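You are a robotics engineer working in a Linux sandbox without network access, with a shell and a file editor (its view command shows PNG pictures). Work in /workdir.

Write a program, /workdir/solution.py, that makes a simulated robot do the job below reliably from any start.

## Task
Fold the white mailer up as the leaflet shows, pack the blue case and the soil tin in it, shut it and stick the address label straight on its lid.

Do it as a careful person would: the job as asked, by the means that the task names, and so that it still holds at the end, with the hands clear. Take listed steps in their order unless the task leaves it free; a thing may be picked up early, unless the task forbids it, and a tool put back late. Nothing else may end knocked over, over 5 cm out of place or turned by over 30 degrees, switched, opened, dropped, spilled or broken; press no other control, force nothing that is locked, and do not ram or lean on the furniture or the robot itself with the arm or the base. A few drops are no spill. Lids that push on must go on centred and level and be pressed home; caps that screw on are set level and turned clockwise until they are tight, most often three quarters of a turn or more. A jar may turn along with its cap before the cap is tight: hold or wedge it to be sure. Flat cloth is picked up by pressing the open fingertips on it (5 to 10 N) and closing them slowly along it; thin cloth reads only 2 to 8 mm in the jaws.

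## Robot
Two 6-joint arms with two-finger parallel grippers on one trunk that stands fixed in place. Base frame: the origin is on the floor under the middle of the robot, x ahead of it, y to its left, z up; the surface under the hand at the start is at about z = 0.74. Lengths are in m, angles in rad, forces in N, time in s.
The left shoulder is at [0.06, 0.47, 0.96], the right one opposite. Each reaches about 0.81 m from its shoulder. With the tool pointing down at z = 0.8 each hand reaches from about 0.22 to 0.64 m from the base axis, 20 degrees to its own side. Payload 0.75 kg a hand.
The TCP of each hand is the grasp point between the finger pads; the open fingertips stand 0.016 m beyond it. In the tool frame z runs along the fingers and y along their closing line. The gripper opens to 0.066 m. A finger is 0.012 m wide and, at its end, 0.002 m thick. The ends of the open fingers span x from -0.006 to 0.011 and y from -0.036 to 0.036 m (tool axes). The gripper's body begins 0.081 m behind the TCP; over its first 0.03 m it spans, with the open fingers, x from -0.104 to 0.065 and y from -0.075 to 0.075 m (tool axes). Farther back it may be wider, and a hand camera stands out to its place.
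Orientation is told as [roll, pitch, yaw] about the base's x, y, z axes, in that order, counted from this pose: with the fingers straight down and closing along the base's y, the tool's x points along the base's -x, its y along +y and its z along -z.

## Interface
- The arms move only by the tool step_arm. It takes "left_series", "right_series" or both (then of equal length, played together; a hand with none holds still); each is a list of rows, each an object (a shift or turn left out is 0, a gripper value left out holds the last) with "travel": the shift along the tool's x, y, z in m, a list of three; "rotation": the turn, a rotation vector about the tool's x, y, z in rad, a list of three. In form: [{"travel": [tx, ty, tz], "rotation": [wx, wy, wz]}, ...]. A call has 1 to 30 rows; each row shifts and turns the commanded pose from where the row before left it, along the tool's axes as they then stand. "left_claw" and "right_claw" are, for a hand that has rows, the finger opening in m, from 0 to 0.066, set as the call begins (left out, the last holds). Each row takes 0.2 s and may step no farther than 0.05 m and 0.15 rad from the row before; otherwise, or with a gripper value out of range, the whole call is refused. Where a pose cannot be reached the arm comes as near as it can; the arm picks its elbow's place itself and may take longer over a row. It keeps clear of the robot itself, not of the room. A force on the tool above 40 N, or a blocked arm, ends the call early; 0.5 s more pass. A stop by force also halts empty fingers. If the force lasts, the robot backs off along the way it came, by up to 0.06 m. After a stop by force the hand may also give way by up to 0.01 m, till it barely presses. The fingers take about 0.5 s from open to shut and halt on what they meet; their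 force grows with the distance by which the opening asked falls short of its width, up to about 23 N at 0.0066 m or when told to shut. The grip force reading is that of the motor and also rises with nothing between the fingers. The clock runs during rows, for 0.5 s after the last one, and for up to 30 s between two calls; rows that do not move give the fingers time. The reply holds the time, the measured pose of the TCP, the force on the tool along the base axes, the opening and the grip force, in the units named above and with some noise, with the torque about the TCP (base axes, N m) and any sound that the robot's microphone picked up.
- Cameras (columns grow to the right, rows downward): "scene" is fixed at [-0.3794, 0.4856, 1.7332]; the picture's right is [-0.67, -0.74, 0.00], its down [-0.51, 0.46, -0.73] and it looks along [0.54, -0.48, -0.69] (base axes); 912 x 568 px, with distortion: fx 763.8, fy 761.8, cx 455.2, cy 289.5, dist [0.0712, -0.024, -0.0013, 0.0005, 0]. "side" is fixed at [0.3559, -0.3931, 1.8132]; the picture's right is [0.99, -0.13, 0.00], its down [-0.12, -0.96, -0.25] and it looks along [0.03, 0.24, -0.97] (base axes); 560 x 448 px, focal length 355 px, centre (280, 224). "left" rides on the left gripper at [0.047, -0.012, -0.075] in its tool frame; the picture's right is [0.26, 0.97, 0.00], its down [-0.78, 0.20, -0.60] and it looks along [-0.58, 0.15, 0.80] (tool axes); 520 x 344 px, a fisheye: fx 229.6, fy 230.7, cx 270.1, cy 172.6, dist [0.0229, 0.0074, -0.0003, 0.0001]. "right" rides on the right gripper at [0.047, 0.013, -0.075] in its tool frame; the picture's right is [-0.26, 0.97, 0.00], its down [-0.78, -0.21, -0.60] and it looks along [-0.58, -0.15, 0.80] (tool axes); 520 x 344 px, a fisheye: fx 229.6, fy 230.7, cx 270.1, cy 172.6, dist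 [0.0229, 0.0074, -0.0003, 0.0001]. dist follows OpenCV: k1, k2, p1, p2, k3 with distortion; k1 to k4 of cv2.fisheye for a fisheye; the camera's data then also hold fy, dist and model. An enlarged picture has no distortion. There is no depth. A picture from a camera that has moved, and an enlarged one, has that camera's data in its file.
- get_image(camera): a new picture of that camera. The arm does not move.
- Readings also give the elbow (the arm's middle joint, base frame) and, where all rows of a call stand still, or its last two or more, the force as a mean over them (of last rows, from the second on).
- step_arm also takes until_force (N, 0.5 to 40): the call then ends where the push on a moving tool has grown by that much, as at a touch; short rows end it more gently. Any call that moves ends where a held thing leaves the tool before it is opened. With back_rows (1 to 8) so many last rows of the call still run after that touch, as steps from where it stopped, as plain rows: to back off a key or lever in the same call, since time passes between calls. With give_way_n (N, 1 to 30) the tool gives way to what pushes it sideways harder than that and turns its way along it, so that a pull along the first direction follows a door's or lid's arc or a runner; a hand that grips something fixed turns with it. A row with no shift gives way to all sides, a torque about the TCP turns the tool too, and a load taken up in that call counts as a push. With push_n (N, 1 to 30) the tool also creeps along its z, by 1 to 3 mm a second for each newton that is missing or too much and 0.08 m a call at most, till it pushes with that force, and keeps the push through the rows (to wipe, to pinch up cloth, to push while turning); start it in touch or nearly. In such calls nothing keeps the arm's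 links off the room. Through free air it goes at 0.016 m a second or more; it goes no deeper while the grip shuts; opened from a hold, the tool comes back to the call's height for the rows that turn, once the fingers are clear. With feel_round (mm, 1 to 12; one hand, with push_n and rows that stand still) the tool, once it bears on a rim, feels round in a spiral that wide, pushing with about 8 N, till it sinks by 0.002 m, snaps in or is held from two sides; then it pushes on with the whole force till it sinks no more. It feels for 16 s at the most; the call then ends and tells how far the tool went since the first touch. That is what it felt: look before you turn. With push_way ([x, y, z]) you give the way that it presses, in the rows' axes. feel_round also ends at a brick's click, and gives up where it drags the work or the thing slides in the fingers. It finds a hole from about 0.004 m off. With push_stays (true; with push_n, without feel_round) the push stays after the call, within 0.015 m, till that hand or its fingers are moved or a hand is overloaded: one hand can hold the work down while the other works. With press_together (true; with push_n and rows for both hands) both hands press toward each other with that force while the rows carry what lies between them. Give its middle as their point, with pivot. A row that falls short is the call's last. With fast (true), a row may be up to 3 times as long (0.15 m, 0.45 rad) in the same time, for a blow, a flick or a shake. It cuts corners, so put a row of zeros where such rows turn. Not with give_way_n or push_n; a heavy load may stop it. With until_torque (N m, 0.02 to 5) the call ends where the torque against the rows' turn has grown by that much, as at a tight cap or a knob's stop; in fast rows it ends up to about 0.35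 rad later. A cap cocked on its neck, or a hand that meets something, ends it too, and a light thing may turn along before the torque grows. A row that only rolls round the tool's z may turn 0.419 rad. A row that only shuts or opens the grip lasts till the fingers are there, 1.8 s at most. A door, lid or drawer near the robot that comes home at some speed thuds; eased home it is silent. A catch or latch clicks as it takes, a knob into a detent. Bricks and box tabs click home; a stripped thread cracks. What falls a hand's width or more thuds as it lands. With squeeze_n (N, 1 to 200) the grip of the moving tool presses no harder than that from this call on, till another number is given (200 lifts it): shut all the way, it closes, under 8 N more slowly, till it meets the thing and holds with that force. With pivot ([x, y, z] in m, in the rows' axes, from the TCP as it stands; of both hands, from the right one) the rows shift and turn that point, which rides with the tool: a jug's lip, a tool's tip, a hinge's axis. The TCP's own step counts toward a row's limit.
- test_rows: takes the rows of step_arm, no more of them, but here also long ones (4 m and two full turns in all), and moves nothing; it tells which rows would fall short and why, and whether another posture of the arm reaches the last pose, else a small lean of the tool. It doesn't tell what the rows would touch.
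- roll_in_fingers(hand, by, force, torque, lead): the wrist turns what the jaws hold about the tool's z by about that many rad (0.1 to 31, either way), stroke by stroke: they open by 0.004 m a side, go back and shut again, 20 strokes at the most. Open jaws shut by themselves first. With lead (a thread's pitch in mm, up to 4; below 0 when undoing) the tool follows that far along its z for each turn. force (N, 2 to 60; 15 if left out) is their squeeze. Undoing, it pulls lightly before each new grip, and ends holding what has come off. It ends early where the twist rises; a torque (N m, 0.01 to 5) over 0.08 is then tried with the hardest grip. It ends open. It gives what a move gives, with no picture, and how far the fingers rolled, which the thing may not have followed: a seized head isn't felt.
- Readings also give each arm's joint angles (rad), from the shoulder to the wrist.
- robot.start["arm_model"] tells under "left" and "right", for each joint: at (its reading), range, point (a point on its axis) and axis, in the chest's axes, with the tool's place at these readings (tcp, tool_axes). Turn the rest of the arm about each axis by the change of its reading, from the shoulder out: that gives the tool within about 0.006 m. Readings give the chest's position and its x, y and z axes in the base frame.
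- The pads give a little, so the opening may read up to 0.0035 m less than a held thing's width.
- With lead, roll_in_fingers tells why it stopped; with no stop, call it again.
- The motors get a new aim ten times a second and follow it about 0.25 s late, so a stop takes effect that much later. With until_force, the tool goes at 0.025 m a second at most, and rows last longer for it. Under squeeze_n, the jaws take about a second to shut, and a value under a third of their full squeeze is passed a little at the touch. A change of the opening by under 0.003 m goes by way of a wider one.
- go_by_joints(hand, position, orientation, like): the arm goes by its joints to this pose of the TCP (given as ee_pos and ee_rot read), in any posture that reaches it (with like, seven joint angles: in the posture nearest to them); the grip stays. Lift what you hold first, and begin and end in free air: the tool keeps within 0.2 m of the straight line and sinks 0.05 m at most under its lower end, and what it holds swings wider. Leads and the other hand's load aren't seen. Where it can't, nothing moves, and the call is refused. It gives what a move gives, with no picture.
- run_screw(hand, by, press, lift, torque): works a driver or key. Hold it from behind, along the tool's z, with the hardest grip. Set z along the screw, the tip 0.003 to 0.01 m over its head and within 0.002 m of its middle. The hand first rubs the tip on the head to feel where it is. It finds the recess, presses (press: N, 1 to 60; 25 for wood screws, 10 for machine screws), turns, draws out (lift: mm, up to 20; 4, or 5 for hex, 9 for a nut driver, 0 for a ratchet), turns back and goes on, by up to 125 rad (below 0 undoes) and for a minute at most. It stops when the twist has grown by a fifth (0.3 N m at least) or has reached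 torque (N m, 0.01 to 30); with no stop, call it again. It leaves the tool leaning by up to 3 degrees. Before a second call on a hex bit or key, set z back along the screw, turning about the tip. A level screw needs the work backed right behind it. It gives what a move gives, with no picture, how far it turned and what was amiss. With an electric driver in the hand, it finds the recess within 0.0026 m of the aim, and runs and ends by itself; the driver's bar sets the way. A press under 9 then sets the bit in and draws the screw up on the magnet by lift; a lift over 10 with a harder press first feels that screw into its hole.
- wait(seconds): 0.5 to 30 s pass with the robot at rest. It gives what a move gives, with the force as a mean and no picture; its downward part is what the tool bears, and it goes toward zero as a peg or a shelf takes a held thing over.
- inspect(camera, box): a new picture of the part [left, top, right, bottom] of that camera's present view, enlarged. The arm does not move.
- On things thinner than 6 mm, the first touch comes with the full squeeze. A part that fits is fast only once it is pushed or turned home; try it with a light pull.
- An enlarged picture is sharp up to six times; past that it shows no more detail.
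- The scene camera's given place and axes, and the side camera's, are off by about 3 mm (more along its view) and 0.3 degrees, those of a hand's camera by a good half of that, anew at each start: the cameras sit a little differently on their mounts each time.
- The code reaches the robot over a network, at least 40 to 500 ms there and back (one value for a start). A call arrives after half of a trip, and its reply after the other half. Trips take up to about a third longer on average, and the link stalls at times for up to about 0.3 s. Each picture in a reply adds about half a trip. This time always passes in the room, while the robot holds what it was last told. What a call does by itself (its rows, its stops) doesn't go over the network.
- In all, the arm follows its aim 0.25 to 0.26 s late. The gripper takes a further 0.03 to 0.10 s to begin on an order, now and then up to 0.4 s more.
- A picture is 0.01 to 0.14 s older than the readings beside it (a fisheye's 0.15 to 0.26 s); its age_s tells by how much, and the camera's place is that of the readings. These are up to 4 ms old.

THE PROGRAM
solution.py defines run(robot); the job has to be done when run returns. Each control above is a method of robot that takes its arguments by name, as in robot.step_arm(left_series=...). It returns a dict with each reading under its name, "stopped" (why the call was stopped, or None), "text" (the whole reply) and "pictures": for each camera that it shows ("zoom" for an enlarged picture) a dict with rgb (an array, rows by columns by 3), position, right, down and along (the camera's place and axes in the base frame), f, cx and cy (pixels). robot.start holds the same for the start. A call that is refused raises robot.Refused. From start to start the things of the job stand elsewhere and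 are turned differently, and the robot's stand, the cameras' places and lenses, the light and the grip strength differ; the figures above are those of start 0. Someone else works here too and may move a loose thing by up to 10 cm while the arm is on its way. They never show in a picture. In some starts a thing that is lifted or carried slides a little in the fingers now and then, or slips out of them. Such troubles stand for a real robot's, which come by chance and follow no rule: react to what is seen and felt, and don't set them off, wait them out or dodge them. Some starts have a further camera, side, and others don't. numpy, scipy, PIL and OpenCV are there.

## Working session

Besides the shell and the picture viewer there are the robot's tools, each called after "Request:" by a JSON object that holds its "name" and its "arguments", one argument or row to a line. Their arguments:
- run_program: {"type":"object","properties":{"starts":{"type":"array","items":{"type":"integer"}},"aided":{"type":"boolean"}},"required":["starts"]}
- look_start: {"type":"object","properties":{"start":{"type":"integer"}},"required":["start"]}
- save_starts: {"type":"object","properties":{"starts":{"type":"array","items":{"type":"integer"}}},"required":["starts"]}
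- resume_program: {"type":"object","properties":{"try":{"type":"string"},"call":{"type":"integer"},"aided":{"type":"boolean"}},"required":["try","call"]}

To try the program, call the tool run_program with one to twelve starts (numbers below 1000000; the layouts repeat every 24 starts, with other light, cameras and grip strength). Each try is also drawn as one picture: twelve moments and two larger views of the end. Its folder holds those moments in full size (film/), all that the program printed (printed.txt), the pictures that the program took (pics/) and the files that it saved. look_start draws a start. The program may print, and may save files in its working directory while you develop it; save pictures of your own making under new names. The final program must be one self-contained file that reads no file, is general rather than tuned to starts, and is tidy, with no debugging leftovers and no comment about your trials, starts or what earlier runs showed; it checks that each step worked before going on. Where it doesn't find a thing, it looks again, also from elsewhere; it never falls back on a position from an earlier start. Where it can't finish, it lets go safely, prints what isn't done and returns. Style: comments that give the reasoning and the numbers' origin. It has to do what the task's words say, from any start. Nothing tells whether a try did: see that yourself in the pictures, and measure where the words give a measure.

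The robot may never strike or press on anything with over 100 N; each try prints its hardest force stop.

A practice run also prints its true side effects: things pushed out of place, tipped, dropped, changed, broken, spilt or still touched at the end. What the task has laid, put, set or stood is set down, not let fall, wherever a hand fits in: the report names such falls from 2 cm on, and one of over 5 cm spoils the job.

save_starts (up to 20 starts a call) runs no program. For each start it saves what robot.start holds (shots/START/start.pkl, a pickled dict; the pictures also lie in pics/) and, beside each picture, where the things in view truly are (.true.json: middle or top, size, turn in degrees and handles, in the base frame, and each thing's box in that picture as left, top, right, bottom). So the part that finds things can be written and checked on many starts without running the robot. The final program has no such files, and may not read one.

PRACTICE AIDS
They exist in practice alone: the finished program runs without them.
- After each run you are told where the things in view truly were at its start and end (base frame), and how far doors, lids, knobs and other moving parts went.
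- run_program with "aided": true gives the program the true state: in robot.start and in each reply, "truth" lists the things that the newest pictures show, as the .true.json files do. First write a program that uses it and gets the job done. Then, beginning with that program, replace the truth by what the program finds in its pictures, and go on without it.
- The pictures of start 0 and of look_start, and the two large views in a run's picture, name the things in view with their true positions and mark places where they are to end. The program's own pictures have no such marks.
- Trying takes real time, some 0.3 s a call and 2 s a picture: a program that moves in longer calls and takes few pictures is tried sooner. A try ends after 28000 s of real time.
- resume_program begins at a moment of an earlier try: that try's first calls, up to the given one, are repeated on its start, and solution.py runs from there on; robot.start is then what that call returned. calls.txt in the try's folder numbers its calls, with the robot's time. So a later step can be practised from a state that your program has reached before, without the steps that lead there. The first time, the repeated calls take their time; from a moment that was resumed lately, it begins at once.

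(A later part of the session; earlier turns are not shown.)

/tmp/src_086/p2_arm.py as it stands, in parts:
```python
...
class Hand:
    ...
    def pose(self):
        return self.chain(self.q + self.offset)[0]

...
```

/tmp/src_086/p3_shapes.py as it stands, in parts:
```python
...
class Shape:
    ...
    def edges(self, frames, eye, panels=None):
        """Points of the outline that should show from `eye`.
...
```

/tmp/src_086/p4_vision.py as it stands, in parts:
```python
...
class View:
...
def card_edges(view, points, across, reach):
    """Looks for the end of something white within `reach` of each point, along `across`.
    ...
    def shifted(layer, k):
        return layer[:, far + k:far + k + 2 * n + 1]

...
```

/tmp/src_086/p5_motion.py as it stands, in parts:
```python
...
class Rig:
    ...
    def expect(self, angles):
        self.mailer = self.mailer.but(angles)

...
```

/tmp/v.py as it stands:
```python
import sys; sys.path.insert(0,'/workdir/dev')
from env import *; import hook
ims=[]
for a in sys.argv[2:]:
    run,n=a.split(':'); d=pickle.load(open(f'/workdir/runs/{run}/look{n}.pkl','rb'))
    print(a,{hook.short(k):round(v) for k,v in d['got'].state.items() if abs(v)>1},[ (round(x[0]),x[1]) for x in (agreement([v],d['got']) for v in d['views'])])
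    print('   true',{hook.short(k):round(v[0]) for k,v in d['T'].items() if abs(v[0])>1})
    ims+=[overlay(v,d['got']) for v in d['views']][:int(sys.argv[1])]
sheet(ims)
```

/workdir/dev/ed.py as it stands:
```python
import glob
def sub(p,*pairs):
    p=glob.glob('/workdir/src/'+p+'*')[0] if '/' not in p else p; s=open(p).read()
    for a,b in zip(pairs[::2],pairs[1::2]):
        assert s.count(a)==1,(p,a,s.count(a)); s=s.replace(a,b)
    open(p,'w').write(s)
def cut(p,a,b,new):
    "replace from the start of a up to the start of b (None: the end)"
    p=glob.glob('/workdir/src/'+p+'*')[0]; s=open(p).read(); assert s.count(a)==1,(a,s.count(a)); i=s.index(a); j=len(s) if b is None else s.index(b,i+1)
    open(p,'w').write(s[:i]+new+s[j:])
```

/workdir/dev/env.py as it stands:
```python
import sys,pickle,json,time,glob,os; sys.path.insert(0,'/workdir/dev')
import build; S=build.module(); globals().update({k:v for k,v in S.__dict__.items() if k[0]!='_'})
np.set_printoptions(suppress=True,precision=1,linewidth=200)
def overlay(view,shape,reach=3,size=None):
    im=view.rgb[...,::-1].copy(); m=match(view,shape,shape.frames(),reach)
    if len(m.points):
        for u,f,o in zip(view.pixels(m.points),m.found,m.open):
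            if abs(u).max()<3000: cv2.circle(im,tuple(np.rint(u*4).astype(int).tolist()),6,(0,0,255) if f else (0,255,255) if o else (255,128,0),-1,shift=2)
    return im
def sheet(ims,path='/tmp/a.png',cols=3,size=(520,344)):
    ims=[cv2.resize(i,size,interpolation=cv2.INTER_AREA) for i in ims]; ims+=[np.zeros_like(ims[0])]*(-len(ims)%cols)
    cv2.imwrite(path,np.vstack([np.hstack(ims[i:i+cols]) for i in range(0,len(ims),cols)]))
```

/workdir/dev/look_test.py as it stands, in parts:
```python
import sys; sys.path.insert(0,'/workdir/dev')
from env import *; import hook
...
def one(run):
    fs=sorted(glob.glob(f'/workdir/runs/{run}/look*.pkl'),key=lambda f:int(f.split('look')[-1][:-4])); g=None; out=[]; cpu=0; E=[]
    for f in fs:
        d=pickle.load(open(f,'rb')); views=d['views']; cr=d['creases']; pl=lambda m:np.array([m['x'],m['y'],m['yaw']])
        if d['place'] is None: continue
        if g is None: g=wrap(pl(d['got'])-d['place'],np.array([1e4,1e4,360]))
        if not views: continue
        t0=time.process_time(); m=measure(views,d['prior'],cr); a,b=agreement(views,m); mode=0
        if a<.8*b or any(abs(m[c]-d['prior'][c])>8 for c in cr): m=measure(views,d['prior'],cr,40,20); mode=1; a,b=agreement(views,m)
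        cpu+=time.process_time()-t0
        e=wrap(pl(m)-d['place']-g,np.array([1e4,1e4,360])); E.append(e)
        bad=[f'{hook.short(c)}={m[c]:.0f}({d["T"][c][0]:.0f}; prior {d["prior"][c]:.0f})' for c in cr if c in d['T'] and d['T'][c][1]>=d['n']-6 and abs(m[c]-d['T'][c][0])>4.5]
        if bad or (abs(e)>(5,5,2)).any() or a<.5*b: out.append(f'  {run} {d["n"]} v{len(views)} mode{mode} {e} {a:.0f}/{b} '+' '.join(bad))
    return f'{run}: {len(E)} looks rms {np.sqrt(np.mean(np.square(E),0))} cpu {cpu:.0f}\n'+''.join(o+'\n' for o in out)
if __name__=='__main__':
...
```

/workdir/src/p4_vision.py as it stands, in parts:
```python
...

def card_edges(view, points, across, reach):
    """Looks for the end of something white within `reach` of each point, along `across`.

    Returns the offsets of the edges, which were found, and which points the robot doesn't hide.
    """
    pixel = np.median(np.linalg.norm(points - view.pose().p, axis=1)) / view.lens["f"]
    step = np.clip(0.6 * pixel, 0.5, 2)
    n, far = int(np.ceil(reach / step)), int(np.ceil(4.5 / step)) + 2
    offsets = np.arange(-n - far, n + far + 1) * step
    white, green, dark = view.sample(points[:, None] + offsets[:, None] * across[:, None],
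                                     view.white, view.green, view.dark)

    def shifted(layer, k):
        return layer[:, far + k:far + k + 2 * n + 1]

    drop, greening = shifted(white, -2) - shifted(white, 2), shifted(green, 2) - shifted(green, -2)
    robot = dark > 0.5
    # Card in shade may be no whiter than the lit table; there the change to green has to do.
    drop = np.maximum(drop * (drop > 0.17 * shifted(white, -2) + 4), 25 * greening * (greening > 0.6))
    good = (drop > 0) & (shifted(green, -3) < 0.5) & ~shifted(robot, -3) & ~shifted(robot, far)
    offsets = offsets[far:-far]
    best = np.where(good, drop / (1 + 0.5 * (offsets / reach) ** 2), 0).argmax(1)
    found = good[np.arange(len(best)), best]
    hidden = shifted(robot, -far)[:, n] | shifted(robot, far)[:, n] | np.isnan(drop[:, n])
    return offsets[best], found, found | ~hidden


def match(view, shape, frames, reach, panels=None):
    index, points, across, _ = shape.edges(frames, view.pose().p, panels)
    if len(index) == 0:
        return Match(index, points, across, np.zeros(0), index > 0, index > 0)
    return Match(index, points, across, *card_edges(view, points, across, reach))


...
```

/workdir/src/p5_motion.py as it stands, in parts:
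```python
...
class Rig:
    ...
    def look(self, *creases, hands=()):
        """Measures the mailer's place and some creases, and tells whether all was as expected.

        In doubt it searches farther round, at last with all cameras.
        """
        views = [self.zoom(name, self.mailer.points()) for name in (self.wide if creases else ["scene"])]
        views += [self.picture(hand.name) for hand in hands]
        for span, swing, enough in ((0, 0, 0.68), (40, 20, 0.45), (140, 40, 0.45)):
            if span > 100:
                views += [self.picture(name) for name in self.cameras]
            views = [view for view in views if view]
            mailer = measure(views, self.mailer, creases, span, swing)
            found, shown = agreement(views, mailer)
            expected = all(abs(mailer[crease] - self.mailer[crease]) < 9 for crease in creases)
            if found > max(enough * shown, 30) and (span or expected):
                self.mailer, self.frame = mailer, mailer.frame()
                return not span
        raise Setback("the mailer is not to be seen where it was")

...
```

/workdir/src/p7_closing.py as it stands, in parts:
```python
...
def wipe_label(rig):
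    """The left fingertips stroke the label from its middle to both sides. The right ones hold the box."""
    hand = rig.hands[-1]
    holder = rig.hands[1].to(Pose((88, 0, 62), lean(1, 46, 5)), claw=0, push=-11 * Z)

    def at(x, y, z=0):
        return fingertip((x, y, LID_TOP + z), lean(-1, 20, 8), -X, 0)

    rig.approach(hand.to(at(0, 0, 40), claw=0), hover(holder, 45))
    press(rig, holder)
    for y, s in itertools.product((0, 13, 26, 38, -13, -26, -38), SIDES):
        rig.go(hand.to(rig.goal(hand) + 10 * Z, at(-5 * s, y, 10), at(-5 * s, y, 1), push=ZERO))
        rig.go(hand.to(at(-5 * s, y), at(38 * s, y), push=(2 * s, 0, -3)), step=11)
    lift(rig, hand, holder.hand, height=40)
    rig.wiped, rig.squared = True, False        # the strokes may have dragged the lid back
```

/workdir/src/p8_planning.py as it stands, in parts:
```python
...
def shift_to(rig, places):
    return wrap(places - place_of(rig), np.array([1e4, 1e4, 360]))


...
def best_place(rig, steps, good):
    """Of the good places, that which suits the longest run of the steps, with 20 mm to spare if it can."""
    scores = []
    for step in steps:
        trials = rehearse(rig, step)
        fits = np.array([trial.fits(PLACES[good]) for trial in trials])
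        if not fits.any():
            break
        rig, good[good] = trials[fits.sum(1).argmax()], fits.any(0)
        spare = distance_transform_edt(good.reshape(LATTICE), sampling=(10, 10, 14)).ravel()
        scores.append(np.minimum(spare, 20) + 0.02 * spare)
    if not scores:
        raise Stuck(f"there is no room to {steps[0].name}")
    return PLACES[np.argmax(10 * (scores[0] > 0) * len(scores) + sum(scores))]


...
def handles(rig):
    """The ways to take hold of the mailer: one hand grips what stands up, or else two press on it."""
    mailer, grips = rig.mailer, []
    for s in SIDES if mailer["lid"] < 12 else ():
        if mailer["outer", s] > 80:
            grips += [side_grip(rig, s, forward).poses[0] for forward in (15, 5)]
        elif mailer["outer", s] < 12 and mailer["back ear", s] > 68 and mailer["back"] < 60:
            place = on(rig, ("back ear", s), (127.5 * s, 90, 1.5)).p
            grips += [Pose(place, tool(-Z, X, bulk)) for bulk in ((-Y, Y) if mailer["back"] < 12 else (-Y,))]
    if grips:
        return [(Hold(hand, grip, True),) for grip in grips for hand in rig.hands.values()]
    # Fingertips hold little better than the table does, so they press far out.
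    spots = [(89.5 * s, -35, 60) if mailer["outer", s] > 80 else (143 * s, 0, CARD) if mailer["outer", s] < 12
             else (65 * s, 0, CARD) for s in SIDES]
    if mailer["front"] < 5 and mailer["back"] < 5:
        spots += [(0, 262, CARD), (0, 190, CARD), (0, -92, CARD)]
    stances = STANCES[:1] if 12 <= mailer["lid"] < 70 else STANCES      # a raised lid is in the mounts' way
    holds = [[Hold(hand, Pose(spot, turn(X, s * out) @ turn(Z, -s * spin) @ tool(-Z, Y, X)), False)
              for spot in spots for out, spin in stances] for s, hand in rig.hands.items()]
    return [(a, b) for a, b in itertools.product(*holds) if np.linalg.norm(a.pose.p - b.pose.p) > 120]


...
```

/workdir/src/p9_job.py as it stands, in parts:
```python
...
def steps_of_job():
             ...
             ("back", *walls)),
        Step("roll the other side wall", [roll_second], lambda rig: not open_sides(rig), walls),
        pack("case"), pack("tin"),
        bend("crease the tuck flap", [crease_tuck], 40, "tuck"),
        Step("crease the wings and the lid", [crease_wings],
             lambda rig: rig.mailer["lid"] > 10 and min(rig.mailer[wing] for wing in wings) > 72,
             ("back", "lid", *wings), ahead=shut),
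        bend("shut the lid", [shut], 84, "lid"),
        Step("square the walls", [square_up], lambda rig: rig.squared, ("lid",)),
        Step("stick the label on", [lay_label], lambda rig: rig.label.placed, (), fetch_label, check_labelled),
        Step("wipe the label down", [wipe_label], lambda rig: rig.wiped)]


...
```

```bash
cd /workdir; cat src/p3*.py; ls runs/087_start12/look*.pkl | tail -30 | xargs -n1 basename | tr '\n' ' '
```

```text
# ---------------------------------------------------------------------------------------------
# Models of the things, measured in enlarged pictures
# ---------------------------------------------------------------------------------------------

CARD = 3.0      # the card's thickness; the creases lie half way through it
Panel = namedtuple("Panel", "parent hinge axis outline")


def mirrored(half):
    return half + [(-x, y) for x, y in reversed(half)]


def mailer_panels():
    """The flat blank. A crease's angle counts from flat, and grows as its panel folds inward."""
    panels = {
        "floor": Panel(None, None, None, mirrored([(93, -59), (93, 59)])),
        "front": Panel("floor", (0, -59), -X, mirrored([(0, -108), (11, -117.3), (90, -117.3), (90, -59)])),
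        "back": Panel("floor", (0, 59), X, mirrored([(90, 59), (90, 117)])),
        "lid": Panel("back", (0, 117), X, mirrored([(82.5, 117), (82.5, 231.5)])),
        "tuck": Panel("lid", (0, 231.5), X, mirrored([(78.5, 231.5), (78.5, 262.5), (76.8, 271), (72, 278),
                                                     (65, 282.8), (56.5, 284.5)])),
    }
    ear = [(90, 62), (146.3, 66), (146.3, 99.3), (121, 113.5), (90, 115.3)]
    inner = [(158, 57), (216, 53.8), (216, 43), (219.5, 41), (219.5, 21), (216, 19)]
    for s in SIDES:
        for name, parent, x, outline in (
                ("front ear", "front", 90, [(x, -y) for x, y in ear]),
                ("back ear", "back", 90, ear),
                ("wing", "lid", 82.5, [(82.5, 120), (92, 122), (99, 126), (107, 132), (114, 140), (121, 149),
                                       (132.5, 168.5), (132.5, 208.5), (82.5, 225.5)]),
                ("outer", "floor", 93, [(93, -60.8), (151, -60.8), (151, 60.8), (93, 60.8)]),
                ("rim", ("outer", s), 151, [(151, -58), (158, -57), (158, 57), (151, 58)]),
                ("inner", ("rim", s), 158, inner + [(x, -y) for x, y in reversed(inner)])):
            panels[name, s] = Panel(parent, (s * x, 0), -s * Y, [(s * x, y) for x, y in outline])
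    return panels


def side_wall(s, outer, rim, inner):
    return {("outer", s): outer, ("rim", s): rim, ("inner", s): inner}


def rolled_wall(s):
    """With its tabs in their slots, the inner wall hangs straight down."""
    return side_wall(s, 90, 80, 100)


class Shape:
    """Flat panels joined by creases. Its state holds its place, its turn and each crease's angle."""

    def __init__(self, panels, thickness=0.0, **state):
        self.panels, self.thickness = panels, thickness
        self.names = list(panels)
        self.state = dict.fromkeys(["x", "y", "z", "roll", "pitch", "yaw"] + self.names[1:], 0.0)
        self.state.update(state)
        creases = {name: (np.array([*p.hinge, 0]), p.axis) for name, p in panels.items() if p.parent}
        rim, face, self.hulls = [], [], []
        for i, (name, panel) in enumerate(panels.items()):
            corners = np.c_[panel.outline, np.zeros(len(panel.outline))]
            if np.cross(corners, np.roll(corners, -1, 0))[:, 2].sum() < 0:
                corners = corners[::-1]
            joints = [creases[n] for n in creases if name in (n, panels[n].parent)]
            for a, b in zip(corners, np.roll(corners, -1, 0)):
                cut = not any(np.abs(np.cross([a - c, b - c], axis)).max() < 0.1 for c, axis in joints)
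                count = int(round(np.linalg.norm(b - a) / 7))
                rim += [(i, cut, *(a + (b - a) * (k + 0.5) / count), *np.cross(unit(b - a), Z)) for k in range(count)]
            hull = cv2.convexHull(corners[:, :2].astype(np.float32))[:, 0]
            normals = unit((np.roll(hull, -1, 0) - hull)[:, ::-1] * (1, -1))
            self.hulls.append((normals.T, (normals * hull).sum(1)))
            inside = grid(*[np.arange(a + 3, b, 6) for a, b in zip(hull.min(0), hull.max(0))])
            face += [(i, x, y, 0) for x, y in inside[self.covers(i, inside, -2)]]
        self.rim, self.face = np.array(rim), np.array(face)

    def __getitem__(self, key):
        return self.state[key]

    def but(self, changes):
        """A copy with other values in its state."""
        other = copy.copy(self)
        other.state = {**self.state, **changes}
        return other

    def frame(self):
        return flat(self["x"], self["y"], self["yaw"])

    def covers(self, index, points, margin=0.0):
        normals, distances = self.hulls[index]
        return (points[:, :2] @ normals < distances + margin).all(1)

    def folds(self):
        """Each panel's frame within the shape's own."""
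        frames = {None: Pose()}
        for name, panel in self.panels.items():
            hinge = about(np.array([*panel.hinge, self.thickness / 2]), panel.axis, self[name]) if panel.parent else Pose()
            frames[name] = frames[panel.parent] @ hinge
        return frames

    def frames(self):
        """The panels' frames in the room."""
        body = self.frame() @ Pose(self["z"] * Z, turn(X, self["roll"]) @ turn(Y, self["pitch"]))
        folds = self.folds()
        return body @ stack([folds[name] for name in self.names])

    def points(self):
        """Points all over the panels, in the room."""
        both = np.vstack([self.face, self.rim[:, [0, 2, 3, 4]]])
        return (self.frames()[both[:, 0].astype(int)] @ Pose(both[:, 1:] + self.thickness / 2 * Z)).p

    def carried_by(self, crease):
        """Which panels move with a crease."""
        moved = {crease}
        for name, panel in self.panels.items():
            if panel.parent in moved:
                moved.add(name)
        return np.array([name in moved for name in self.names])

    def twists(self, key, frames):
        """How each panel moves per mm or degree of one value of the state."""
        moved = np.ones(len(self.names))
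        if key in ("x", "y", "z"):
            return np.outer(moved, np.eye(6)["xyz".index(key)])
        if key in self.panels:
            frame, panel = frames[self.names.index(key)], self.panels[key]
            point, axis, moved = frame((*panel.hinge, self.thickness / 2)), frame.R @ panel.axis, self.carried_by(key)
        else:
            point, axis = frames.p[0], frames.R[0][:, ("roll", "pitch", "yaw").index(key)]
        return np.outer(moved, np.radians(twist(point, axis)))

    def hits(self, frames, eye, points):
        """For each panel, how far behind each point the line of sight meets it (inf for never)."""
        depth = np.full((len(self.names), len(points)), np.inf)
        distance = np.linalg.norm(points - eye, axis=1)
        inward = frames.inverse()
        for i, (origin, local) in enumerate(zip(inward(eye), inward(points))):
            t = (self.thickness / 2 - origin[2]) / (local[:, 2] - origin[2] + 1e-9)
            met = (t > 0) & self.covers(i, origin + t[:, None] * (local - origin), 1.0)
            depth[i, met] = ((t - 1) * distance)[met]
        return depth

    def edges(self, frames, eye, panels=None):
        """Points of the outline that should show from `eye`.

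        Returns their panels, their places, the outward direction square to the line of sight,
        and whether they stand against the background rather than against more card.
        """
        rim = self.rim if panels is None else self.rim[panels[self.rim[:, 0].astype(int)]]
        index, cut = rim[:, 0].astype(int), rim[:, 1] > 0
        at = frames[index] @ Pose(rim[:, 2:5] + self.thickness / 2 * Z)
        outward, normal, sight = (at.R @ rim[:, 5:, None])[..., 0], at.R[..., 2], unit(at.p - eye)
        facing = -(normal * sight).sum(1)
        across = unit(np.cross(np.cross(normal, outward), sight))
        across *= np.sign((across * outward).sum(1))[:, None]
        # A cut edge shows where the near face ends, a crease where its rounded back does; both
        # look 0.7 mm smaller than they are.
        points = at.p + self.thickness / 2 * np.where(cut[:, None], np.sign(facing)[:, None] * normal, across)
        points -= 0.7 * outward
        inside, beyond = np.split(self.hits(frames, eye, np.r_[points - 2 * across, points + 4 * across]), 2, axis=1)
        inside[index, np.arange(len(index))] = beyond[index, np.arange(len(index))] = np.inf
        free = np.isinf(beyond.min(0))
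        brown = cut & ((outward * sight).sum(1) < -0.35) & (beyond.min(0) > -2)
        shows = (inside.min(0) > -1) & (np.abs(facing) > 0.2) & (free | brown)
        return index[shows], points[shows], across[shows], free[shows]


def rectangle(width, length, sign=1):
    """Points round a rectangle, with the direction in which it grows brighter (sign 1: inward)."""
    sides = [(u * half + v * t, -sign * u) for u, v, half, span in ((X, Y, width / 2, length / 2), (Y, X, length / 2, width / 2))
             for t in np.arange(2 - span, span - 1)]
    return np.array(sides + [(-p, -n) for p, n in sides])[..., :2]


class Thing:
    """A loose thing, known by the outline of its top in some colour layers of the pictures.

    `gains` weighs those layers, and `least` lies between what spot() scores on the thing and elsewhere.
    """

    def __init__(self, name, size, gains, least, outline, base):
        self.name, self.size, self.gains, self.least, self.outline = name, np.array(size), gains, least, outline
        self.frame = Pose(base * Z)         # under its middle
        self.round = size[0] == size[1]
        self.grip, self.placed = None, False

    def points(self):
        return self.frame(block(*[(-half, half) for half in self.size[:2] / 2], (0, self.size[2])))


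BOARD, FEEDER = 8.0, 75.0       # heights of the board under the case and the tin, and of the label feeder


def loose_things():
    """The case has a blue frame round a white sticker; the grey tin shows only by a faint circle."""
    circle = np.array([(22 * polar(X, Y, a), polar(X, Y, a)) for a in range(0, 360, 3)])[..., :2]
    return (Thing("blue case", (100, 34, 18), dict(blue=1), 0.3, np.r_[rectangle(100, 34), rectangle(87, 24, -1)], BOARD),
            Thing("soil tin", (44, 44, 18), dict(grey=6, blue=12), 0.52, circle, BOARD),
            Thing("address label", (70, 85, 0), dict(red=1), 0.42, rectangle(70, 85), FEEDER))


look597.pkl look613.pkl look618.pkl look629.pkl look63.pkl look635.pkl look640.pkl look649.pkl look653.pkl look657.pkl look661.pkl look67.pkl look681.pkl look699.pkl look704.pkl look711.pkl look72.pkl look748.pkl look753.pkl look758.pkl look768.pkl look772.pkl look776.pkl look784.pkl look795.pkl look80.pkl look801.pkl look84.pkl look91.pkl look96.pkl 
```

```bash
cd /workdir; python /tmp/v.py 3 087_start12:661 087_start12:681 087_start12:748 087_start12:784
```

```text
087_start12:661 {'x': 351, 'y': -29, 'yaw': -101, 'FW': 90, 'BW': 89, 'L': 95, 'T': 87, 'rFE': 90, 'rBE': 90, 'rW': 100, 'rO': 92, 'rR': 80, 'rI': 100, 'lFE': 90, 'lBE': 90, 'lW': 99, 'lO': 89, 'lR': 80, 'lI': 100} [(32, np.int64(41)), (46, np.int64(48)), (19, np.int64(24))]
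   true {'rR': 80, 'rO': 90, 'T': 86, 'rI': 99, 'rFE': 90, 'lW': 103, 'rBE': 90, 'FW': 91, 'L': 93, 'BW': 89, 'rW': 103, 'lBE': 90, 'lO': 90, 'lR': 93, 'lI': 86, 'lFE': 90}
087_start12:681 {'x': 349, 'y': -42, 'yaw': -101, 'FW': 90, 'BW': 89, 'L': 95, 'T': 87, 'rFE': 90, 'rBE': 90, 'rW': 100, 'rO': 92, 'rR': 80, 'rI': 100, 'lFE': 90, 'lBE': 90, 'lW': 99, 'lO': 89, 'lR': 80, 'lI': 100} [(33, np.int64(47)), (20, np.int64(30)), (40, np.int64(73))]
   true {'rR': 80, 'rO': 90, 'T': 86, 'rI': 99, 'rFE': 90, 'lW': 103, 'rBE': 90, 'FW': 91, 'L': 93, 'BW': 89, 'rW': 103, 'lBE': 90, 'lO': 90, 'lR': 93, 'lI': 86, 'lFE': 90}
087_start12:748 {'x': 359, 'y': -51, 'yaw': -108, 'FW': 90, 'BW': 89, 'L': 95, 'T': 87, 'rFE': 90, 'rBE': 90, 'rW': 100, 'rO': 92, 'rR': 80, 'rI': 100, 'lFE': 90, 'lBE': 90, 'lW': 99, 'lO': 89, 'lR': 80, 'lI': 100} [(38, np.int64(76))]
   true {'rR': 82, 'rO': 90, 'T': 81, 'rI': 97, 'rFE': 90, 'lW': 102, 'rBE': 90, 'FW': 91, 'L': 98, 'BW': 85, 'rW': 103, 'lBE': 90, 'lO': 90, 'lR': 93, 'lI': 87, 'lFE': 90}
087_start12:784 {'x': 361, 'y': 80, 'yaw': -90, 'FW': 90, 'BW': 89, 'L': 95, 'T': 87, 'rFE': 90, 'rBE': 90, 'rW': 100, 'rO': 92, 'rR': 80, 'rI': 100, 'lFE': 90, 'lBE': 90, 'lW': 99, 'lO': 89, 'lR': 80, 'lI': 100} [(47, np.int64(89)), (18, np.int64(32)), (40, np.int64(47))]
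   true {'rR': 82, 'rO': 90, 'T': 81, 'rI': 97, 'rFE': 90, 'lW': 102, 'rBE': 90, 'FW': 91, 'L': 98, 'BW': 85, 'rW': 103, 'lBE': 90, 'lO': 90, 'lR': 92, 'lI': 87, 'lFE': 90}
```

View /tmp/a.png

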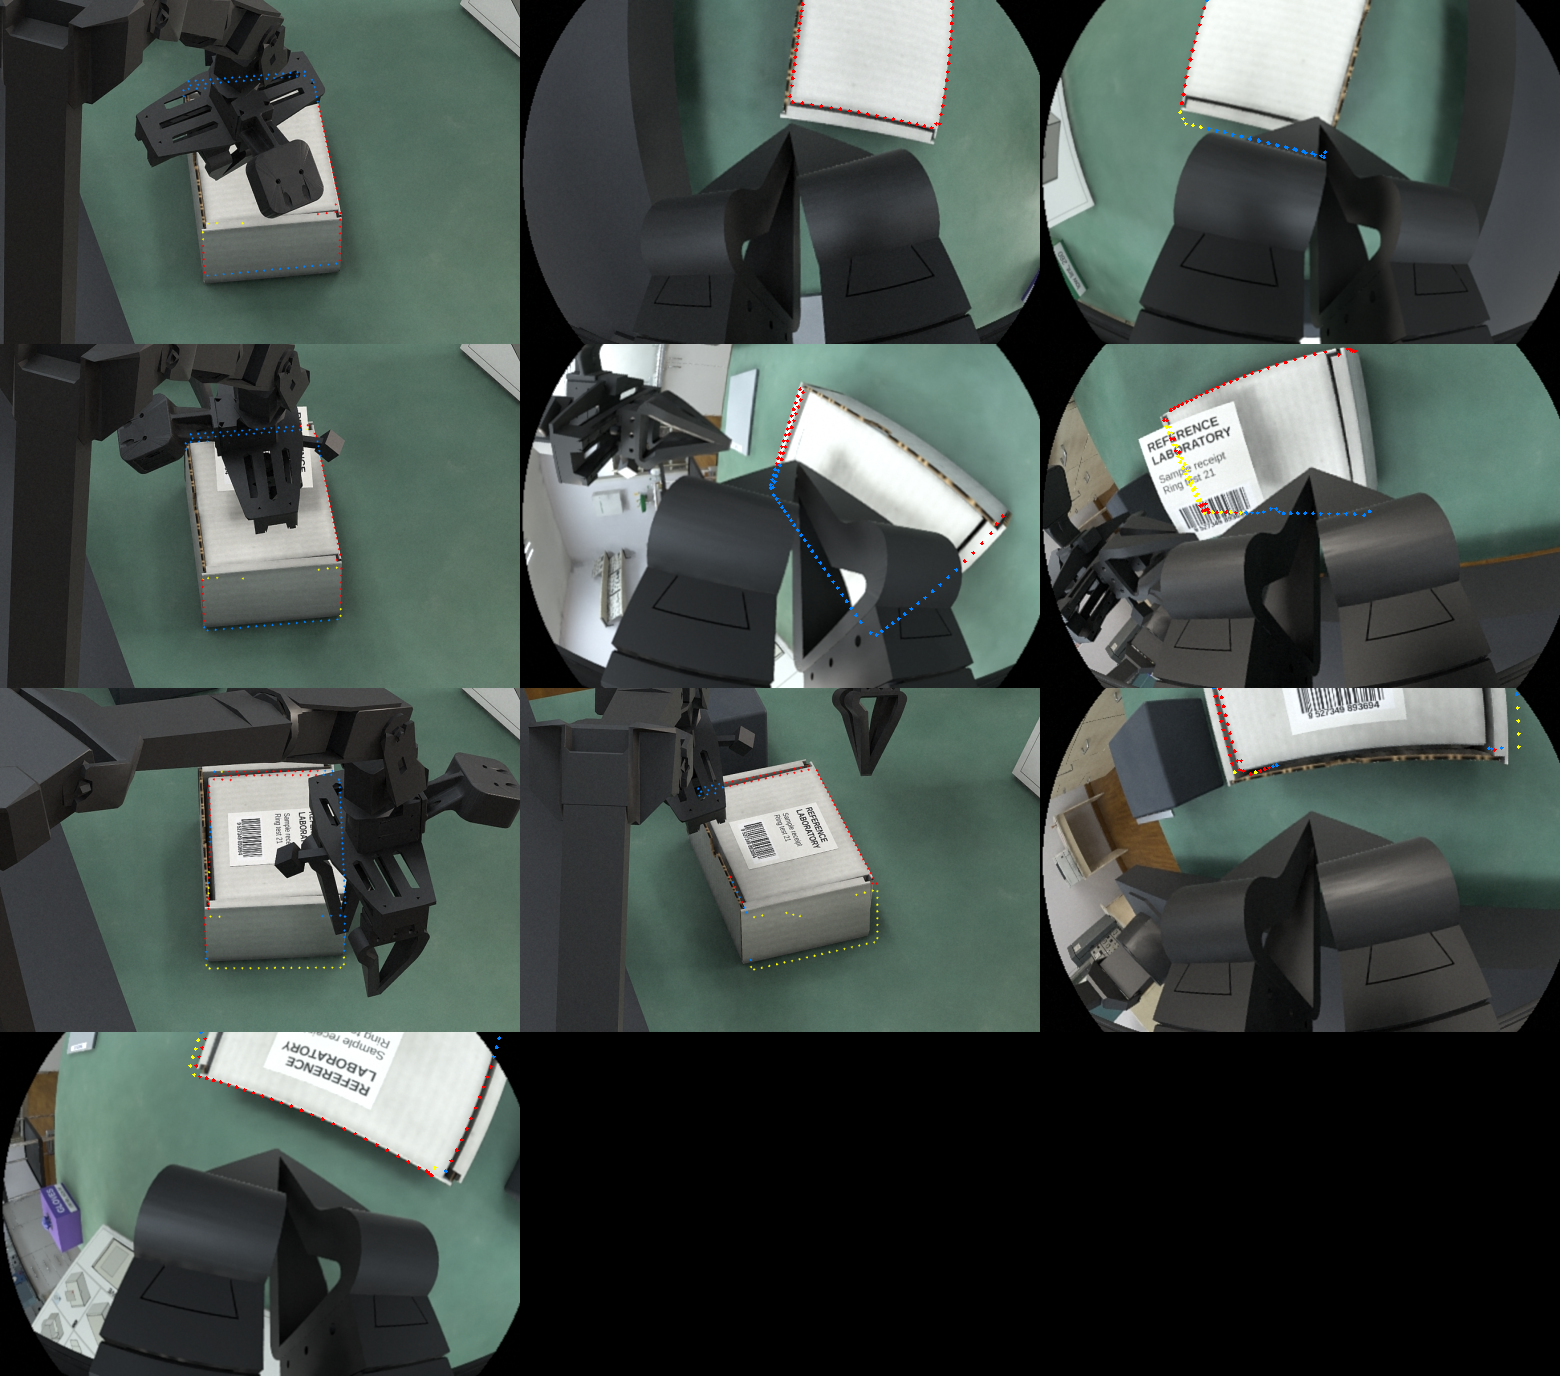

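```bash
cd /workdir; cat > /tmp/e3.py <<'E'
import sys; sys.path.insert(0,'/workdir/dev')
from ed import *
sub('/workdir/dev/look_test.py','if a<.8*b or any(abs(m[c]-d[\'prior\'][c])>8 for c in cr)','if a<max(.68*b,30) or any(abs(m[c]-d[\'prior\'][c])>9 for c in cr)',
"cpu+=time.process_time()-t0","cpu+=time.process_time()-t0; M.append((mode,a/max(b,1)))","cpu=0; E=[]","cpu=0; E=[]; M=[]","cpu {cpu:.0f}","unsure {sum(m[0] for m in M)} agree {np.mean([m[1] for m in M]):.2f} cpu {cpu:.0f}",
"if bad or (abs(e)>(5,5,2)).any() or a<.5*b","if bad or (abs(e)>(4,4,2)).any() or a<.5*b")
E
python /tmp/e3.py; export OMP_NUM_THREADS=1 OPENBLAS_NUM_THREADS=1; time python dev/look_test.py 087 086_start10 085 > /tmp/lt0.txt; cat /tmp/lt0.txt | cut -c1-130
```

```text
087_start12: 88 looks rms [1.5 2.9 0.5] unsure 15 agree 0.85 cpu 24
  087_start12 629 v2 mode1 [ 0.6 -0.1 -0.2] 163/200 L=52(93; prior 93)
  087_start12 649 v3 mode1 [ 2.   8.9 -0.2] 77/102 
  087_start12 653 v3 mode0 [1.5 9.2 0. ] 85/106 
  087_start12 657 v3 mode0 [ 2.2  8.9 -0.2] 85/109 
  087_start12 661 v3 mode0 [2.1 8.7 0.1] 97/113 
  087_start12 681 v3 mode1 [-0.3 -4.4 -0.6] 93/150 
  087_start12 748 v1 mode1 [  0.7 -13.   -3.6] 38/76 
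  087_start12 753 v3 mode1 [ 4.2 -1.3 -0.4] 195/276 
  087_start12 758 v3 mode0 [ 6.4  7.8 -0.2] 82/108 
  087_start12 768 v3 mode1 [ 4.9 -0.8 -0.6] 71/109 
  087_start12 772 v3 mode1 [ 4.6 -0.2 -0.4] 75/113 
  087_start12 776 v3 mode1 [ 4.3  0.1 -0.3] 67/101 
  087_start12 784 v3 mode1 [  4.3 -10.4  -0. ] 104/168 
087_start16: 82 looks rms [1.  1.1 0.2] unsure 0 agree 0.90 cpu 16
  087_start16 659 v2 mode0 [-0.5  1.6 -0. ] 170/189 L=94(99; prior 97)
  087_start16 750 v1 mode0 [4.7 1.2 0.8] 67/87 
  087_start16 755 v3 mode0 [ 5.9  1.4 -0.3] 105/142 
087_start17: 85 looks rms [6.4 1.1 4.4] unsure 5 agree 0.85 cpu 20
  087_start17 443 v2 mode0 [-1.2  0.5 -0.2] 186/215 lO=83(90; prior 89)
  087_start17 582 v2 mode0 [ 0.3  0.3 -0.2] 163/180 rW=98(104; prior 98)
  087_start17 603 v2 mode0 [ 0.6  0.5 -0.2] 135/153 L=90(99; prior 97)
  087_start17 620 v7 mode1 [-43.4   4.6  31.7] 56/376 
  087_start17 651 v7 mode1 [-38.1   3.9  25.7] 58/332 
  087_start17 775 v1 mode0 [ 6.4 -0.1  0.1] 69/91 
  087_start17 780 v3 mode0 [ 5.9 -1.8  0. ] 114/138 
  087_start17 792 v2 mode1 [0.6 1.  0. ] 101/168 L=59(93; prior 93)
087_start2: 67 looks rms [1.6 1.  0.6] unsure 4 agree 0.87 cpu 14
  087_start2 566 v2 mode0 [-1.8  1.3 -0.1] 173/189 L=91(98; prior 97)
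  087_start2 681 v1 mode0 [ 2.8 -1.6  4.2] 55/79 
086_start10: 61 looks rms [1.3 0.6 0.2] unsure 5 agree 0.87 cpu 13
  086_start10 537 v2 mode0 [ 0.7 -0.3 -0. ] 173/195 L=89(98; prior 97)
  086_start10 627 v1 mode1 [ 5.5 -0.3  0. ] 54/87 
  086_start10 632 v3 mode0 [ 4.8 -0.3  0.5] 182/244 
  086_start10 637 v3 mode1 [5.9 2.  0.1] 88/144 
085_start0: 109 looks rms [0.6 0.6 0.3] unsure 0 agree 0.90 cpu 18
  085_start0 924 v4 mode0 [ 0.5 -0.4  0.2] 324/395 L=91(97; prior 97)
  085_start0 960 v2 mode0 [ 0.7 -0.2  0.4] 185/217 L=95(91; prior 93)
085_start13: 62 looks rms [1.  1.3 0.3] unsure 6 agree 0.87 cpu 13
  085_start13 564 v2 mode1 [-0.6 -0.3 -0.4] 106/124 L=24(98; prior 97)
  085_start13 570 v4 mode0 [-0.7 -0.6 -0.1] 332/381 L=92(98; prior 97)
  085_start13 588 v2 mode1 [-0.3 -0.2 -0. ] 95/124 L=35(93; prior 93)
  085_start13 626 v1 mode0 [-0.8  8.4 -0.3] 39/54 
  085_start13 668 v1 mode1 [5.  0.1 2.1] 67/101 
  085_start13 673 v3 mode0 [4.5 0.4 0.2] 215/309 
085_start14: 54 looks rms [1.  0.6 0.2] unsure 3 agree 0.81 cpu 10
  085_start14 616 v3 mode0 [4.2 0.  0.5] 233/331 
085_start3: 63 looks rms [1.1 0.8 0.2] unsure 4 agree 0.85 cpu 11
  085_start3 689 v1 mode1 [ 4.9  0.1 -0.1] 58/118 
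  085_start3 694 v3 mode1 [5.4 0.7 0.3] 195/287 
real	1m31.061s
user	2m49.188s
sys	0m1.289s
```

```bash
cd /workdir; cat > /tmp/e4.py <<'E'
import sys; sys.path.insert(0,'/workdir/dev')
from ed import *
sub('p4','def card_edges(view, points, across, reach):','def card_edges(view, points, across, free, reach):',
'''    offsets = offsets[far:-far]
''','''    # Where the background should follow, a slit with more card behind it is not the edge.
    good &= ~(free[:, None] & (shifted(green, far) < 0.5) & (shifted(white, far) > 0.75 * shifted(white, -3)))
    offsets = offsets[far:-far]
''','index, points, across, _ = shape.edges(frames, view.pose().p, panels)','index, points, across, free = shape.edges(frames, view.pose().p, panels)',
'*card_edges(view, points, across, reach))','*card_edges(view, points, across, free, reach))')
E
python /tmp/e4.py; export OMP_NUM_THREADS=1 OPENBLAS_NUM_THREADS=1; time python dev/look_test.py 087 086_start10 085 > /tmp/lt1.txt; cat /tmp/lt1.txt | cut -c1-130
```

```text
087_start12: 88 looks rms [1.3 1.8 0.5] unsure 12 agree 0.83 cpu 24
  087_start12 629 v2 mode1 [ 0.6 -0.1 -0.2] 163/200 L=52(93; prior 93)
  087_start12 681 v3 mode1 [-0.4 -5.  -0.6] 80/148 
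  087_start12 748 v1 mode1 [  0.7 -13.7  -3.6] 24/72 
  087_start12 753 v3 mode1 [ 4.4 -1.2 -0.5] 197/290 
  087_start12 758 v3 mode0 [ 4.1 -1.4 -0.4] 79/113 
  087_start12 768 v3 mode1 [ 4.9 -0.9 -0.5] 71/109 
  087_start12 772 v3 mode0 [ 4.5 -0.2 -0.3] 79/116 
  087_start12 776 v3 mode1 [ 4.3  0.1 -0.3] 67/101 
  087_start12 784 v3 mode0 [ 4.2  1.2 -0.1] 86/123 
087_start16: 82 looks rms [1.  1.1 0.2] unsure 0 agree 0.88 cpu 14
  087_start16 750 v1 mode0 [4.6 1.2 0.7] 69/93 
  087_start16 755 v3 mode0 [ 5.9  1.1 -0.2] 105/142 
087_start17: 85 looks rms [6.  1.2 4.3] unsure 10 agree 0.83 cpu 20
  087_start17 443 v2 mode0 [-0.6  0.2 -0.2] 177/215 lO=83(90; prior 89)
  087_start17 582 v2 mode0 [ 0.4  0.2 -0.2] 161/180 rW=98(104; prior 98)
  087_start17 603 v2 mode0 [ 0.6  0.5 -0.2] 136/154 L=90(99; prior 97)
  087_start17 620 v7 mode1 [-38.5   5.2  29.8] 51/346 
  087_start17 651 v7 mode1 [-38.7   3.8  26.2] 50/332 
  087_start17 775 v1 mode0 [ 6.4 -0.1  0.1] 69/91 
  087_start17 780 v3 mode0 [ 5.9 -1.7  0. ] 113/138 
  087_start17 792 v2 mode1 [0.5 0.9 0. ] 102/169 L=59(93; prior 93)
087_start2: 67 looks rms [1.7 1.  0.6] unsure 4 agree 0.85 cpu 13
  087_start2 566 v2 mode0 [-1.7  1.3 -0.1] 173/190 L=91(98; prior 97)
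  087_start2 634 v1 mode1 [ 4.2  1.  -0.9] 36/53 
  087_start2 681 v1 mode0 [ 2.8 -1.5  4.3] 55/79 
086_start10: 61 looks rms [1.3 0.6 0.2] unsure 5 agree 0.86 cpu 14
  086_start10 400 v2 mode1 [ 0.2  0.2 -0.2] 46/95 
  086_start10 537 v2 mode0 [ 0.7 -0.3  0. ] 174/196 L=89(98; prior 97)
  086_start10 627 v1 mode1 [ 5.5 -0.2 -0. ] 49/81 
  086_start10 632 v3 mode0 [ 4.8 -0.2  0.4] 185/243 
  086_start10 637 v3 mode1 [5.9 1.6 0.1] 85/141 
085_start0: 109 looks rms [0.6 0.6 0.3] unsure 0 agree 0.88 cpu 19
  085_start0 924 v4 mode0 [ 0.5 -0.4  0.2] 324/395 L=91(97; prior 97)
  085_start0 960 v2 mode0 [ 0.7 -0.2  0.4] 185/216 L=95(91; prior 93)
085_start13: 62 looks rms [4.4 7.3 1.3] unsure 7 agree 0.84 cpu 14
  085_start13 564 v2 mode1 [-0.7 -0.3 -0.4] 104/124 L=24(98; prior 97)
  085_start13 570 v4 mode0 [-0.7 -0.6 -0.1] 329/382 L=92(98; prior 97)
  085_start13 588 v2 mode1 [-0.4 -0.2 -0.1] 93/125 L=33(93; prior 93)
  085_start13 626 v1 mode1 [ 33.7 -57.3   9.9] 9/46 
  085_start13 668 v1 mode1 [ 5.3 -0.5  2. ] 51/101 
  085_start13 673 v3 mode0 [4.4 0.4 0.1] 208/305 
085_start14: 54 looks rms [1.  0.6 0.2] unsure 3 agree 0.80 cpu 10
  085_start14 616 v3 mode0 [4.4 0.1 0.6] 238/333 
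085_start3: 63 looks rms [1.1 0.9 0.2] unsure 5 agree 0.84 cpu 12
  085_start3 689 v1 mode1 [ 4.8  0.3 -0.1] 62/126 
  085_start3 694 v3 mode1 [5.4 0.7 0.4] 194/287 
real	1m30.316s
user	2m49.967s
sys	0m1.402s
```

```bash
cd /workdir; cat > /tmp/e5.py <<'E'
import sys; sys.path.insert(0,'/workdir/dev')
from ed import *
sub('p5','((0, 0, 0.68),','((0, 0, 0.65),')
sub('p8','''    # Fingertips hold little better than the table does, so they press far out.
    spots = [(89.5 * s, -35, 60) if mailer["outer", s] > 80 else (143 * s, 0, CARD) if mailer["outer", s] < 12
             else (65 * s, 0, CARD) for s in SIDES]
''','''    # Fingertips hold little better than the table does, so they press far out. On the walls' tops
    # they keep to the middle lest the box tip, unless the lid is raised and in the hands' way.
    raised = 12 <= mailer["lid"] < 70
    spots = [(89.5 * s, -30 * raised, 60) if mailer["outer", s] > 80 else (143 * s, 0, CARD) if mailer["outer", s] < 12
             else (65 * s, 0, CARD) for s in SIDES]
''','''    stances = STANCES[:1] if 12 <= mailer["lid"] < 70 else STANCES      # a raised lid is in the mounts' way
''','','for out, spin in stances]','for out, spin in STANCES[:1 if raised else None]]',
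'''    """Of the good places, that which suits the longest run of the steps, with 20 mm to spare if it can."""
    scores = []
''','''    """Of the good places, the nearest that suits the longest run of the steps, with 20 mm to spare if it can."""
    scores, distance = [], np.linalg.norm(shift_to(rig, PLACES) * (1, 1, 2), axis=1)
''','''        scores.append(np.minimum(spare, 20) + 0.02 * spare)
''','''        scores.append(np.minimum(spare, 20) + 0.02 * spare + 30 * (spare > 0))
''','''    return PLACES[np.argmax(10 * (scores[0] > 0) * len(scores) + sum(scores))]''','''    return PLACES[np.argmax(sum(scores) - 0.02 * distance)]''')
sub('p7','''    rig.wiped, rig.squared = True, False        # the strokes may have dragged the lid back''','''    rig.expect({"back": 86, "lid": 96, "tuck": 83})     # the strokes drag the lid back a little
    rig.wiped, rig.squared = True, False''')
sub('p9','''        Step("square the walls", [square_up], lambda rig: rig.squared, ("lid",)),''','''        Step("square the walls", [square_up], lambda rig: rig.squared or rig.label.placed, ("lid",)),''',
'''lambda rig: rig.wiped)]''','''lambda rig: rig.wiped),
        Step("square the walls again", [square_up], lambda rig: rig.wiped and rig.squared, ("lid",))]''')
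E
python /tmp/e5.py; sed -n '/^def best_place/,/^# A hand/p' src/p8*.py; grep -l "has moved" runs/*/trace.txt; grep -h "FIND" runs/08[4-7]*/trace.txt | head -70 | cut -c1-100; grep -h "SETBACK" runs/08[4-7]*/trace.txt | sort | uniq -c
```

```text
def best_place(rig, steps, good):
    """Of the good places, the nearest that suits the longest run of the steps, with 20 mm to spare if it can."""
    scores, distance = [], np.linalg.norm(shift_to(rig, PLACES) * (1, 1, 2), axis=1)
    for step in steps:
        trials = rehearse(rig, step)
        fits = np.array([trial.fits(PLACES[good]) for trial in trials])
        if not fits.any():
            break
        rig, good[good] = trials[fits.sum(1).argmax()], fits.any(0)
        spare = distance_transform_edt(good.reshape(LATTICE), sampling=(10, 10, 14)).ravel()
        scores.append(np.minimum(spare, 20) + 0.02 * spare + 30 * (spare > 0))
    if not scores:
        raise Stuck(f"there is no room to {steps[0].name}")
    return PLACES[np.argmax(sum(scores) - 0.02 * distance)]


# A hand's hold on the mailer. One that grips turns with it; one that presses keeps its axes in the room.
runs/079_start8/trace.txt
runs/084_start14/trace.txt
runs/084_start20/trace.txt
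runs/084_start3/trace.txt
runs/084_start6/trace.txt
   FIND blue case [ 446.5 -317.     8. ] err [-2.8 -0.9  0. ] yaw 0
   FIND blue case [403.   27.1   3. ] err [ 0.6 -0.8  0. ] yaw 0
   FIND soil tin [ 383.5 -362.     8. ] err [-2.8  0.1  0. ] yaw 54
   FIND soil tin [ 383.5 -362.     8. ] err [-2.8  0.1  0. ] yaw 54
   FIND soil tin [441.4  -3.    3. ] err [0.  0.1 0. ] yaw -25
   FIND address label [350.5 335.   75. ] err [3.2 0.1 0. ] yaw -1
   FIND blue case [ 559. -353.    8.] err [1.6 1.4 0. ] yaw 1
   FIND blue case [ 570.2 -347.8    8. ] err [2.8 1.6 0. ] yaw 1
   FIND blue case [ 570.2 -347.8    8. ] FAILED err [2.8 1.6 0. ] yaw 1
   FIND blue case [ 526. -398.    8.] err [-1.8 -1.7  0. ] yaw 0
   FIND blue case [426.5 -21.4   3. ] FAILED err [3.7 0.9 0. ] yaw 1
   FIND soil tin [ 545.5 -323.     8. ] err [-1.3 -2.7  0. ] yaw 14
   FIND soil tin [ 545.5 -323.     8. ] err [-1.3 -2.7  0. ] yaw 14
   FIND soil tin [455.6 -56.2   3. ] err [-1.2 -0.9  0. ] yaw -11
   FIND address label [389.5 290.   75. ] err [1.7 0.3 0. ] yaw 1
   FIND blue case [ 406.  -456.5    8. ] err [-1.2 -0.4  0. ] yaw 0
   FIND blue case [401.4  21.5   3. ] err [1.2 0.5 0. ] yaw -2
   FIND soil tin [ 371.5 -386.     8. ] err [-1.7  0.1  0. ] yaw -26
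   FIND soil tin [ 371.5 -386.     8. ] err [-1.7  0.1  0. ] yaw -26
   FIND soil tin [437.3  -6.9   3. ] err [-0.9 -0.8  0. ] yaw -60
   FIND address label [314.5 242.   75. ] err [1.3 0.1 0. ] yaw 0
   FIND blue case [ 457.  -147.5    8. ] err [-0.4  0.8  0. ] yaw 1
   FIND blue case [363.   33.6   3. ] err [-0.3 -2.1  0. ] yaw 0
   FIND soil tin [ 535. -152.    8.] err [-0.4  0.3  0. ] yaw -87
   FIND soil tin [ 535.  -150.5    8. ] err [-0.4  1.8  0. ] yaw -87
   FIND soil tin [408.5  20.9   3. ] err [-0.9  1.3  0. ] yaw 85
   FIND address label [307. 437.  75.] err [0.6 1.3 0. ] yaw 0
   FIND blue case [ 473.5 -324.5    8. ] err [-0.7 -0.6  0. ] yaw -1
   FIND blue case [ 473.5 -323.     8. ] err [-0.7  0.9  0. ] yaw 1
   FIND blue case [370.5  22.4   3. ] err [ 0.3 -0.8  0. ] yaw -1
   FIND soil tin [ 493.  -369.5    8. ] err [-0.2 -0.6  0. ] yaw -14
   FIND soil tin [ 493.  -369.5    8. ] err [-0.2 -0.6  0. ] yaw -14
   FIND soil tin [411.9  -4.4   3. ] err [-1.3 -1.5  0. ] yaw -43
   FIND address label [311.5 362.   75. ] err [ 0.3 -0.1  0. ] yaw 0
   FIND blue case [ 559. -353.    8.] err [1.6 1.6 0. ] yaw 1
   FIND blue case [331.2  13.6   3. ] err [-0.2 -0.8  0. ] yaw 0
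   FIND soil tin [ 559. -353.    8.] FAILED err [-43.4 -62.4   0. ] yaw 1
   FIND soil tin [ 559. -353.    8.] FAILED err [-43.4 -62.4   0. ] yaw 1
   FIND soil tin [ 605.5 -291.5    8. ] err [ 3.1 -0.9  0. ] yaw 35
   FIND soil tin [ 604.  -288.5    8. ] err [1.6 2.1 0. ] yaw 35
   FIND soil tin [373.6 -11.9   3. ] err [-0.7 -1.3  0. ] yaw 20
   FIND address label [359.5 366.5  75. ] err [-2.9  2.1  0. ] yaw 0
   FIND blue case [ 559. -224.    8.] err [ 0.1 -0.6  0. ] yaw 0
   FIND blue case [367.6  20.9   3. ] err [-0.3 -0.6  0. ] yaw -1
   FIND soil tin [ 637.  -231.5    8. ] err [0.1 0.9 0. ] yaw -84
   FIND soil tin [408.3  -3.4   3. ] err [ 0.4 -0.9  0. ] yaw -82
   FIND address label [401.5 422.   75. ] err [-0.4  1.4  0. ] yaw 0
   FIND blue case [ 289. -425.    8.] err [-2.  -1.1  0. ] yaw 0
   FIND blue case [392.4 -30.    3. ] err [ 0.4 -0.1  0. ] yaw 1
   FIND soil tin [ 368.5 -417.5    8. ] err [ 0.5 -1.6  0. ] yaw 84
   FIND soil tin [437.4 -47.9   3. ] err [-1.6 -2.   0. ] yaw 16
   FIND address label [299.5 312.5  75. ] err [-0.5  2.4  0. ] yaw 1
   FIND blue case [ 361.  -324.5    8. ] err [-3.2  0.4  0. ] yaw -1
   FIND blue case [380.5  19.2   3. ] err [ 0.3 -0.9  0. ] yaw 0
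   FIND soil tin [ 434.5 -351.5    8. ] err [-2.7  1.4  0. ] yaw -69
   FIND soil tin [424.    0.4   3. ] err [-0.2  0.3  0. ] yaw 65
   FIND address label [376.  360.5  75. ] err [1.8 1.4 0. ] yaw -1
   FIND blue case [ 542.5 -471.5    8. ] err [-0.4 -0.   0. ] yaw 1
   FIND blue case [346.1 -49.    3. ] err [-0.9 -1.5  0. ] yaw -1
   FIND soil tin [ 479.5 -428.     8. ] err [2.6 1.5 0. ] yaw -57
   FIND soil tin [438.1 -41.1   3. ] err [0.1 1.4 0. ] yaw 78
   FIND address label [301. 206.  75.] err [1.1 0.5 0. ] yaw 0
   FIND blue case [ 515.5 -516.5    8. ] err [1.7 2.8 0. ] yaw 0
   FIND blue case [418.8 -34.9   3. ] err [-1.   0.5  0. ] yaw 1
   FIND soil tin [ 490.  -444.5    8. ] err [0.2 0.8 0. ] yaw -18
   FIND soil tin [452.9 -70.6   3. ] err [-1.9 -0.3  0. ] yaw -42
   FIND address label [338.5 204.5  75. ] err [-2.3 -0.2  0. ] yaw -0
      1    SETBACK right hand out of reach, approached as far as the arm can: row 12 (row 12: the arm would meet the other arm; short by 0.019 m and 0.087 rad)
      1    SETBACK right hand out of reach, approached as far as the arm can: row 20 (row 20: the arm would meet the other arm; short by 0.014 m and 0.122 rad)
      1    SETBACK right hand out of reach, approached as far as the arm can: row 4 (row 4: the arm would meet the other arm; short by 0.008 m and 0.0 rad)
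      1    SETBACK right hand out of reach, approached as far as the arm can: row 4 (row 4: the arm would meet the robot's body; short by 0.004 m and 0.035 rad)
      1    SETBACK stopped in row 1 (right hand): the held thing left the tool; the commanded pose is now the measured one
      1    SETBACK stopped in row 2 (right hand): the force on the tool passed its limit at 40 N (the readings are from after the stop); the commanded pose is now the measured one
      1    SETBACK stopped in row 6 (left hand): the force on the tool passed its limit at 40 N (the readings are from after the stop); the commanded pose is now the measured one
      1    SETBACK stopped in row 9 (right hand): the held thing left the tool; the commanded pose is now the measured one
      6    SETBACK the edge slipped from the fingertip
      8    SETBACK the left hand cannot reach
      4    SETBACK the mailer has moved
      1    SETBACK the mailer will not slide to its place
      1    SETBACK the side wall's tabs do not catch
      2    SETBACK the soil tin is not to be seen where it was
```

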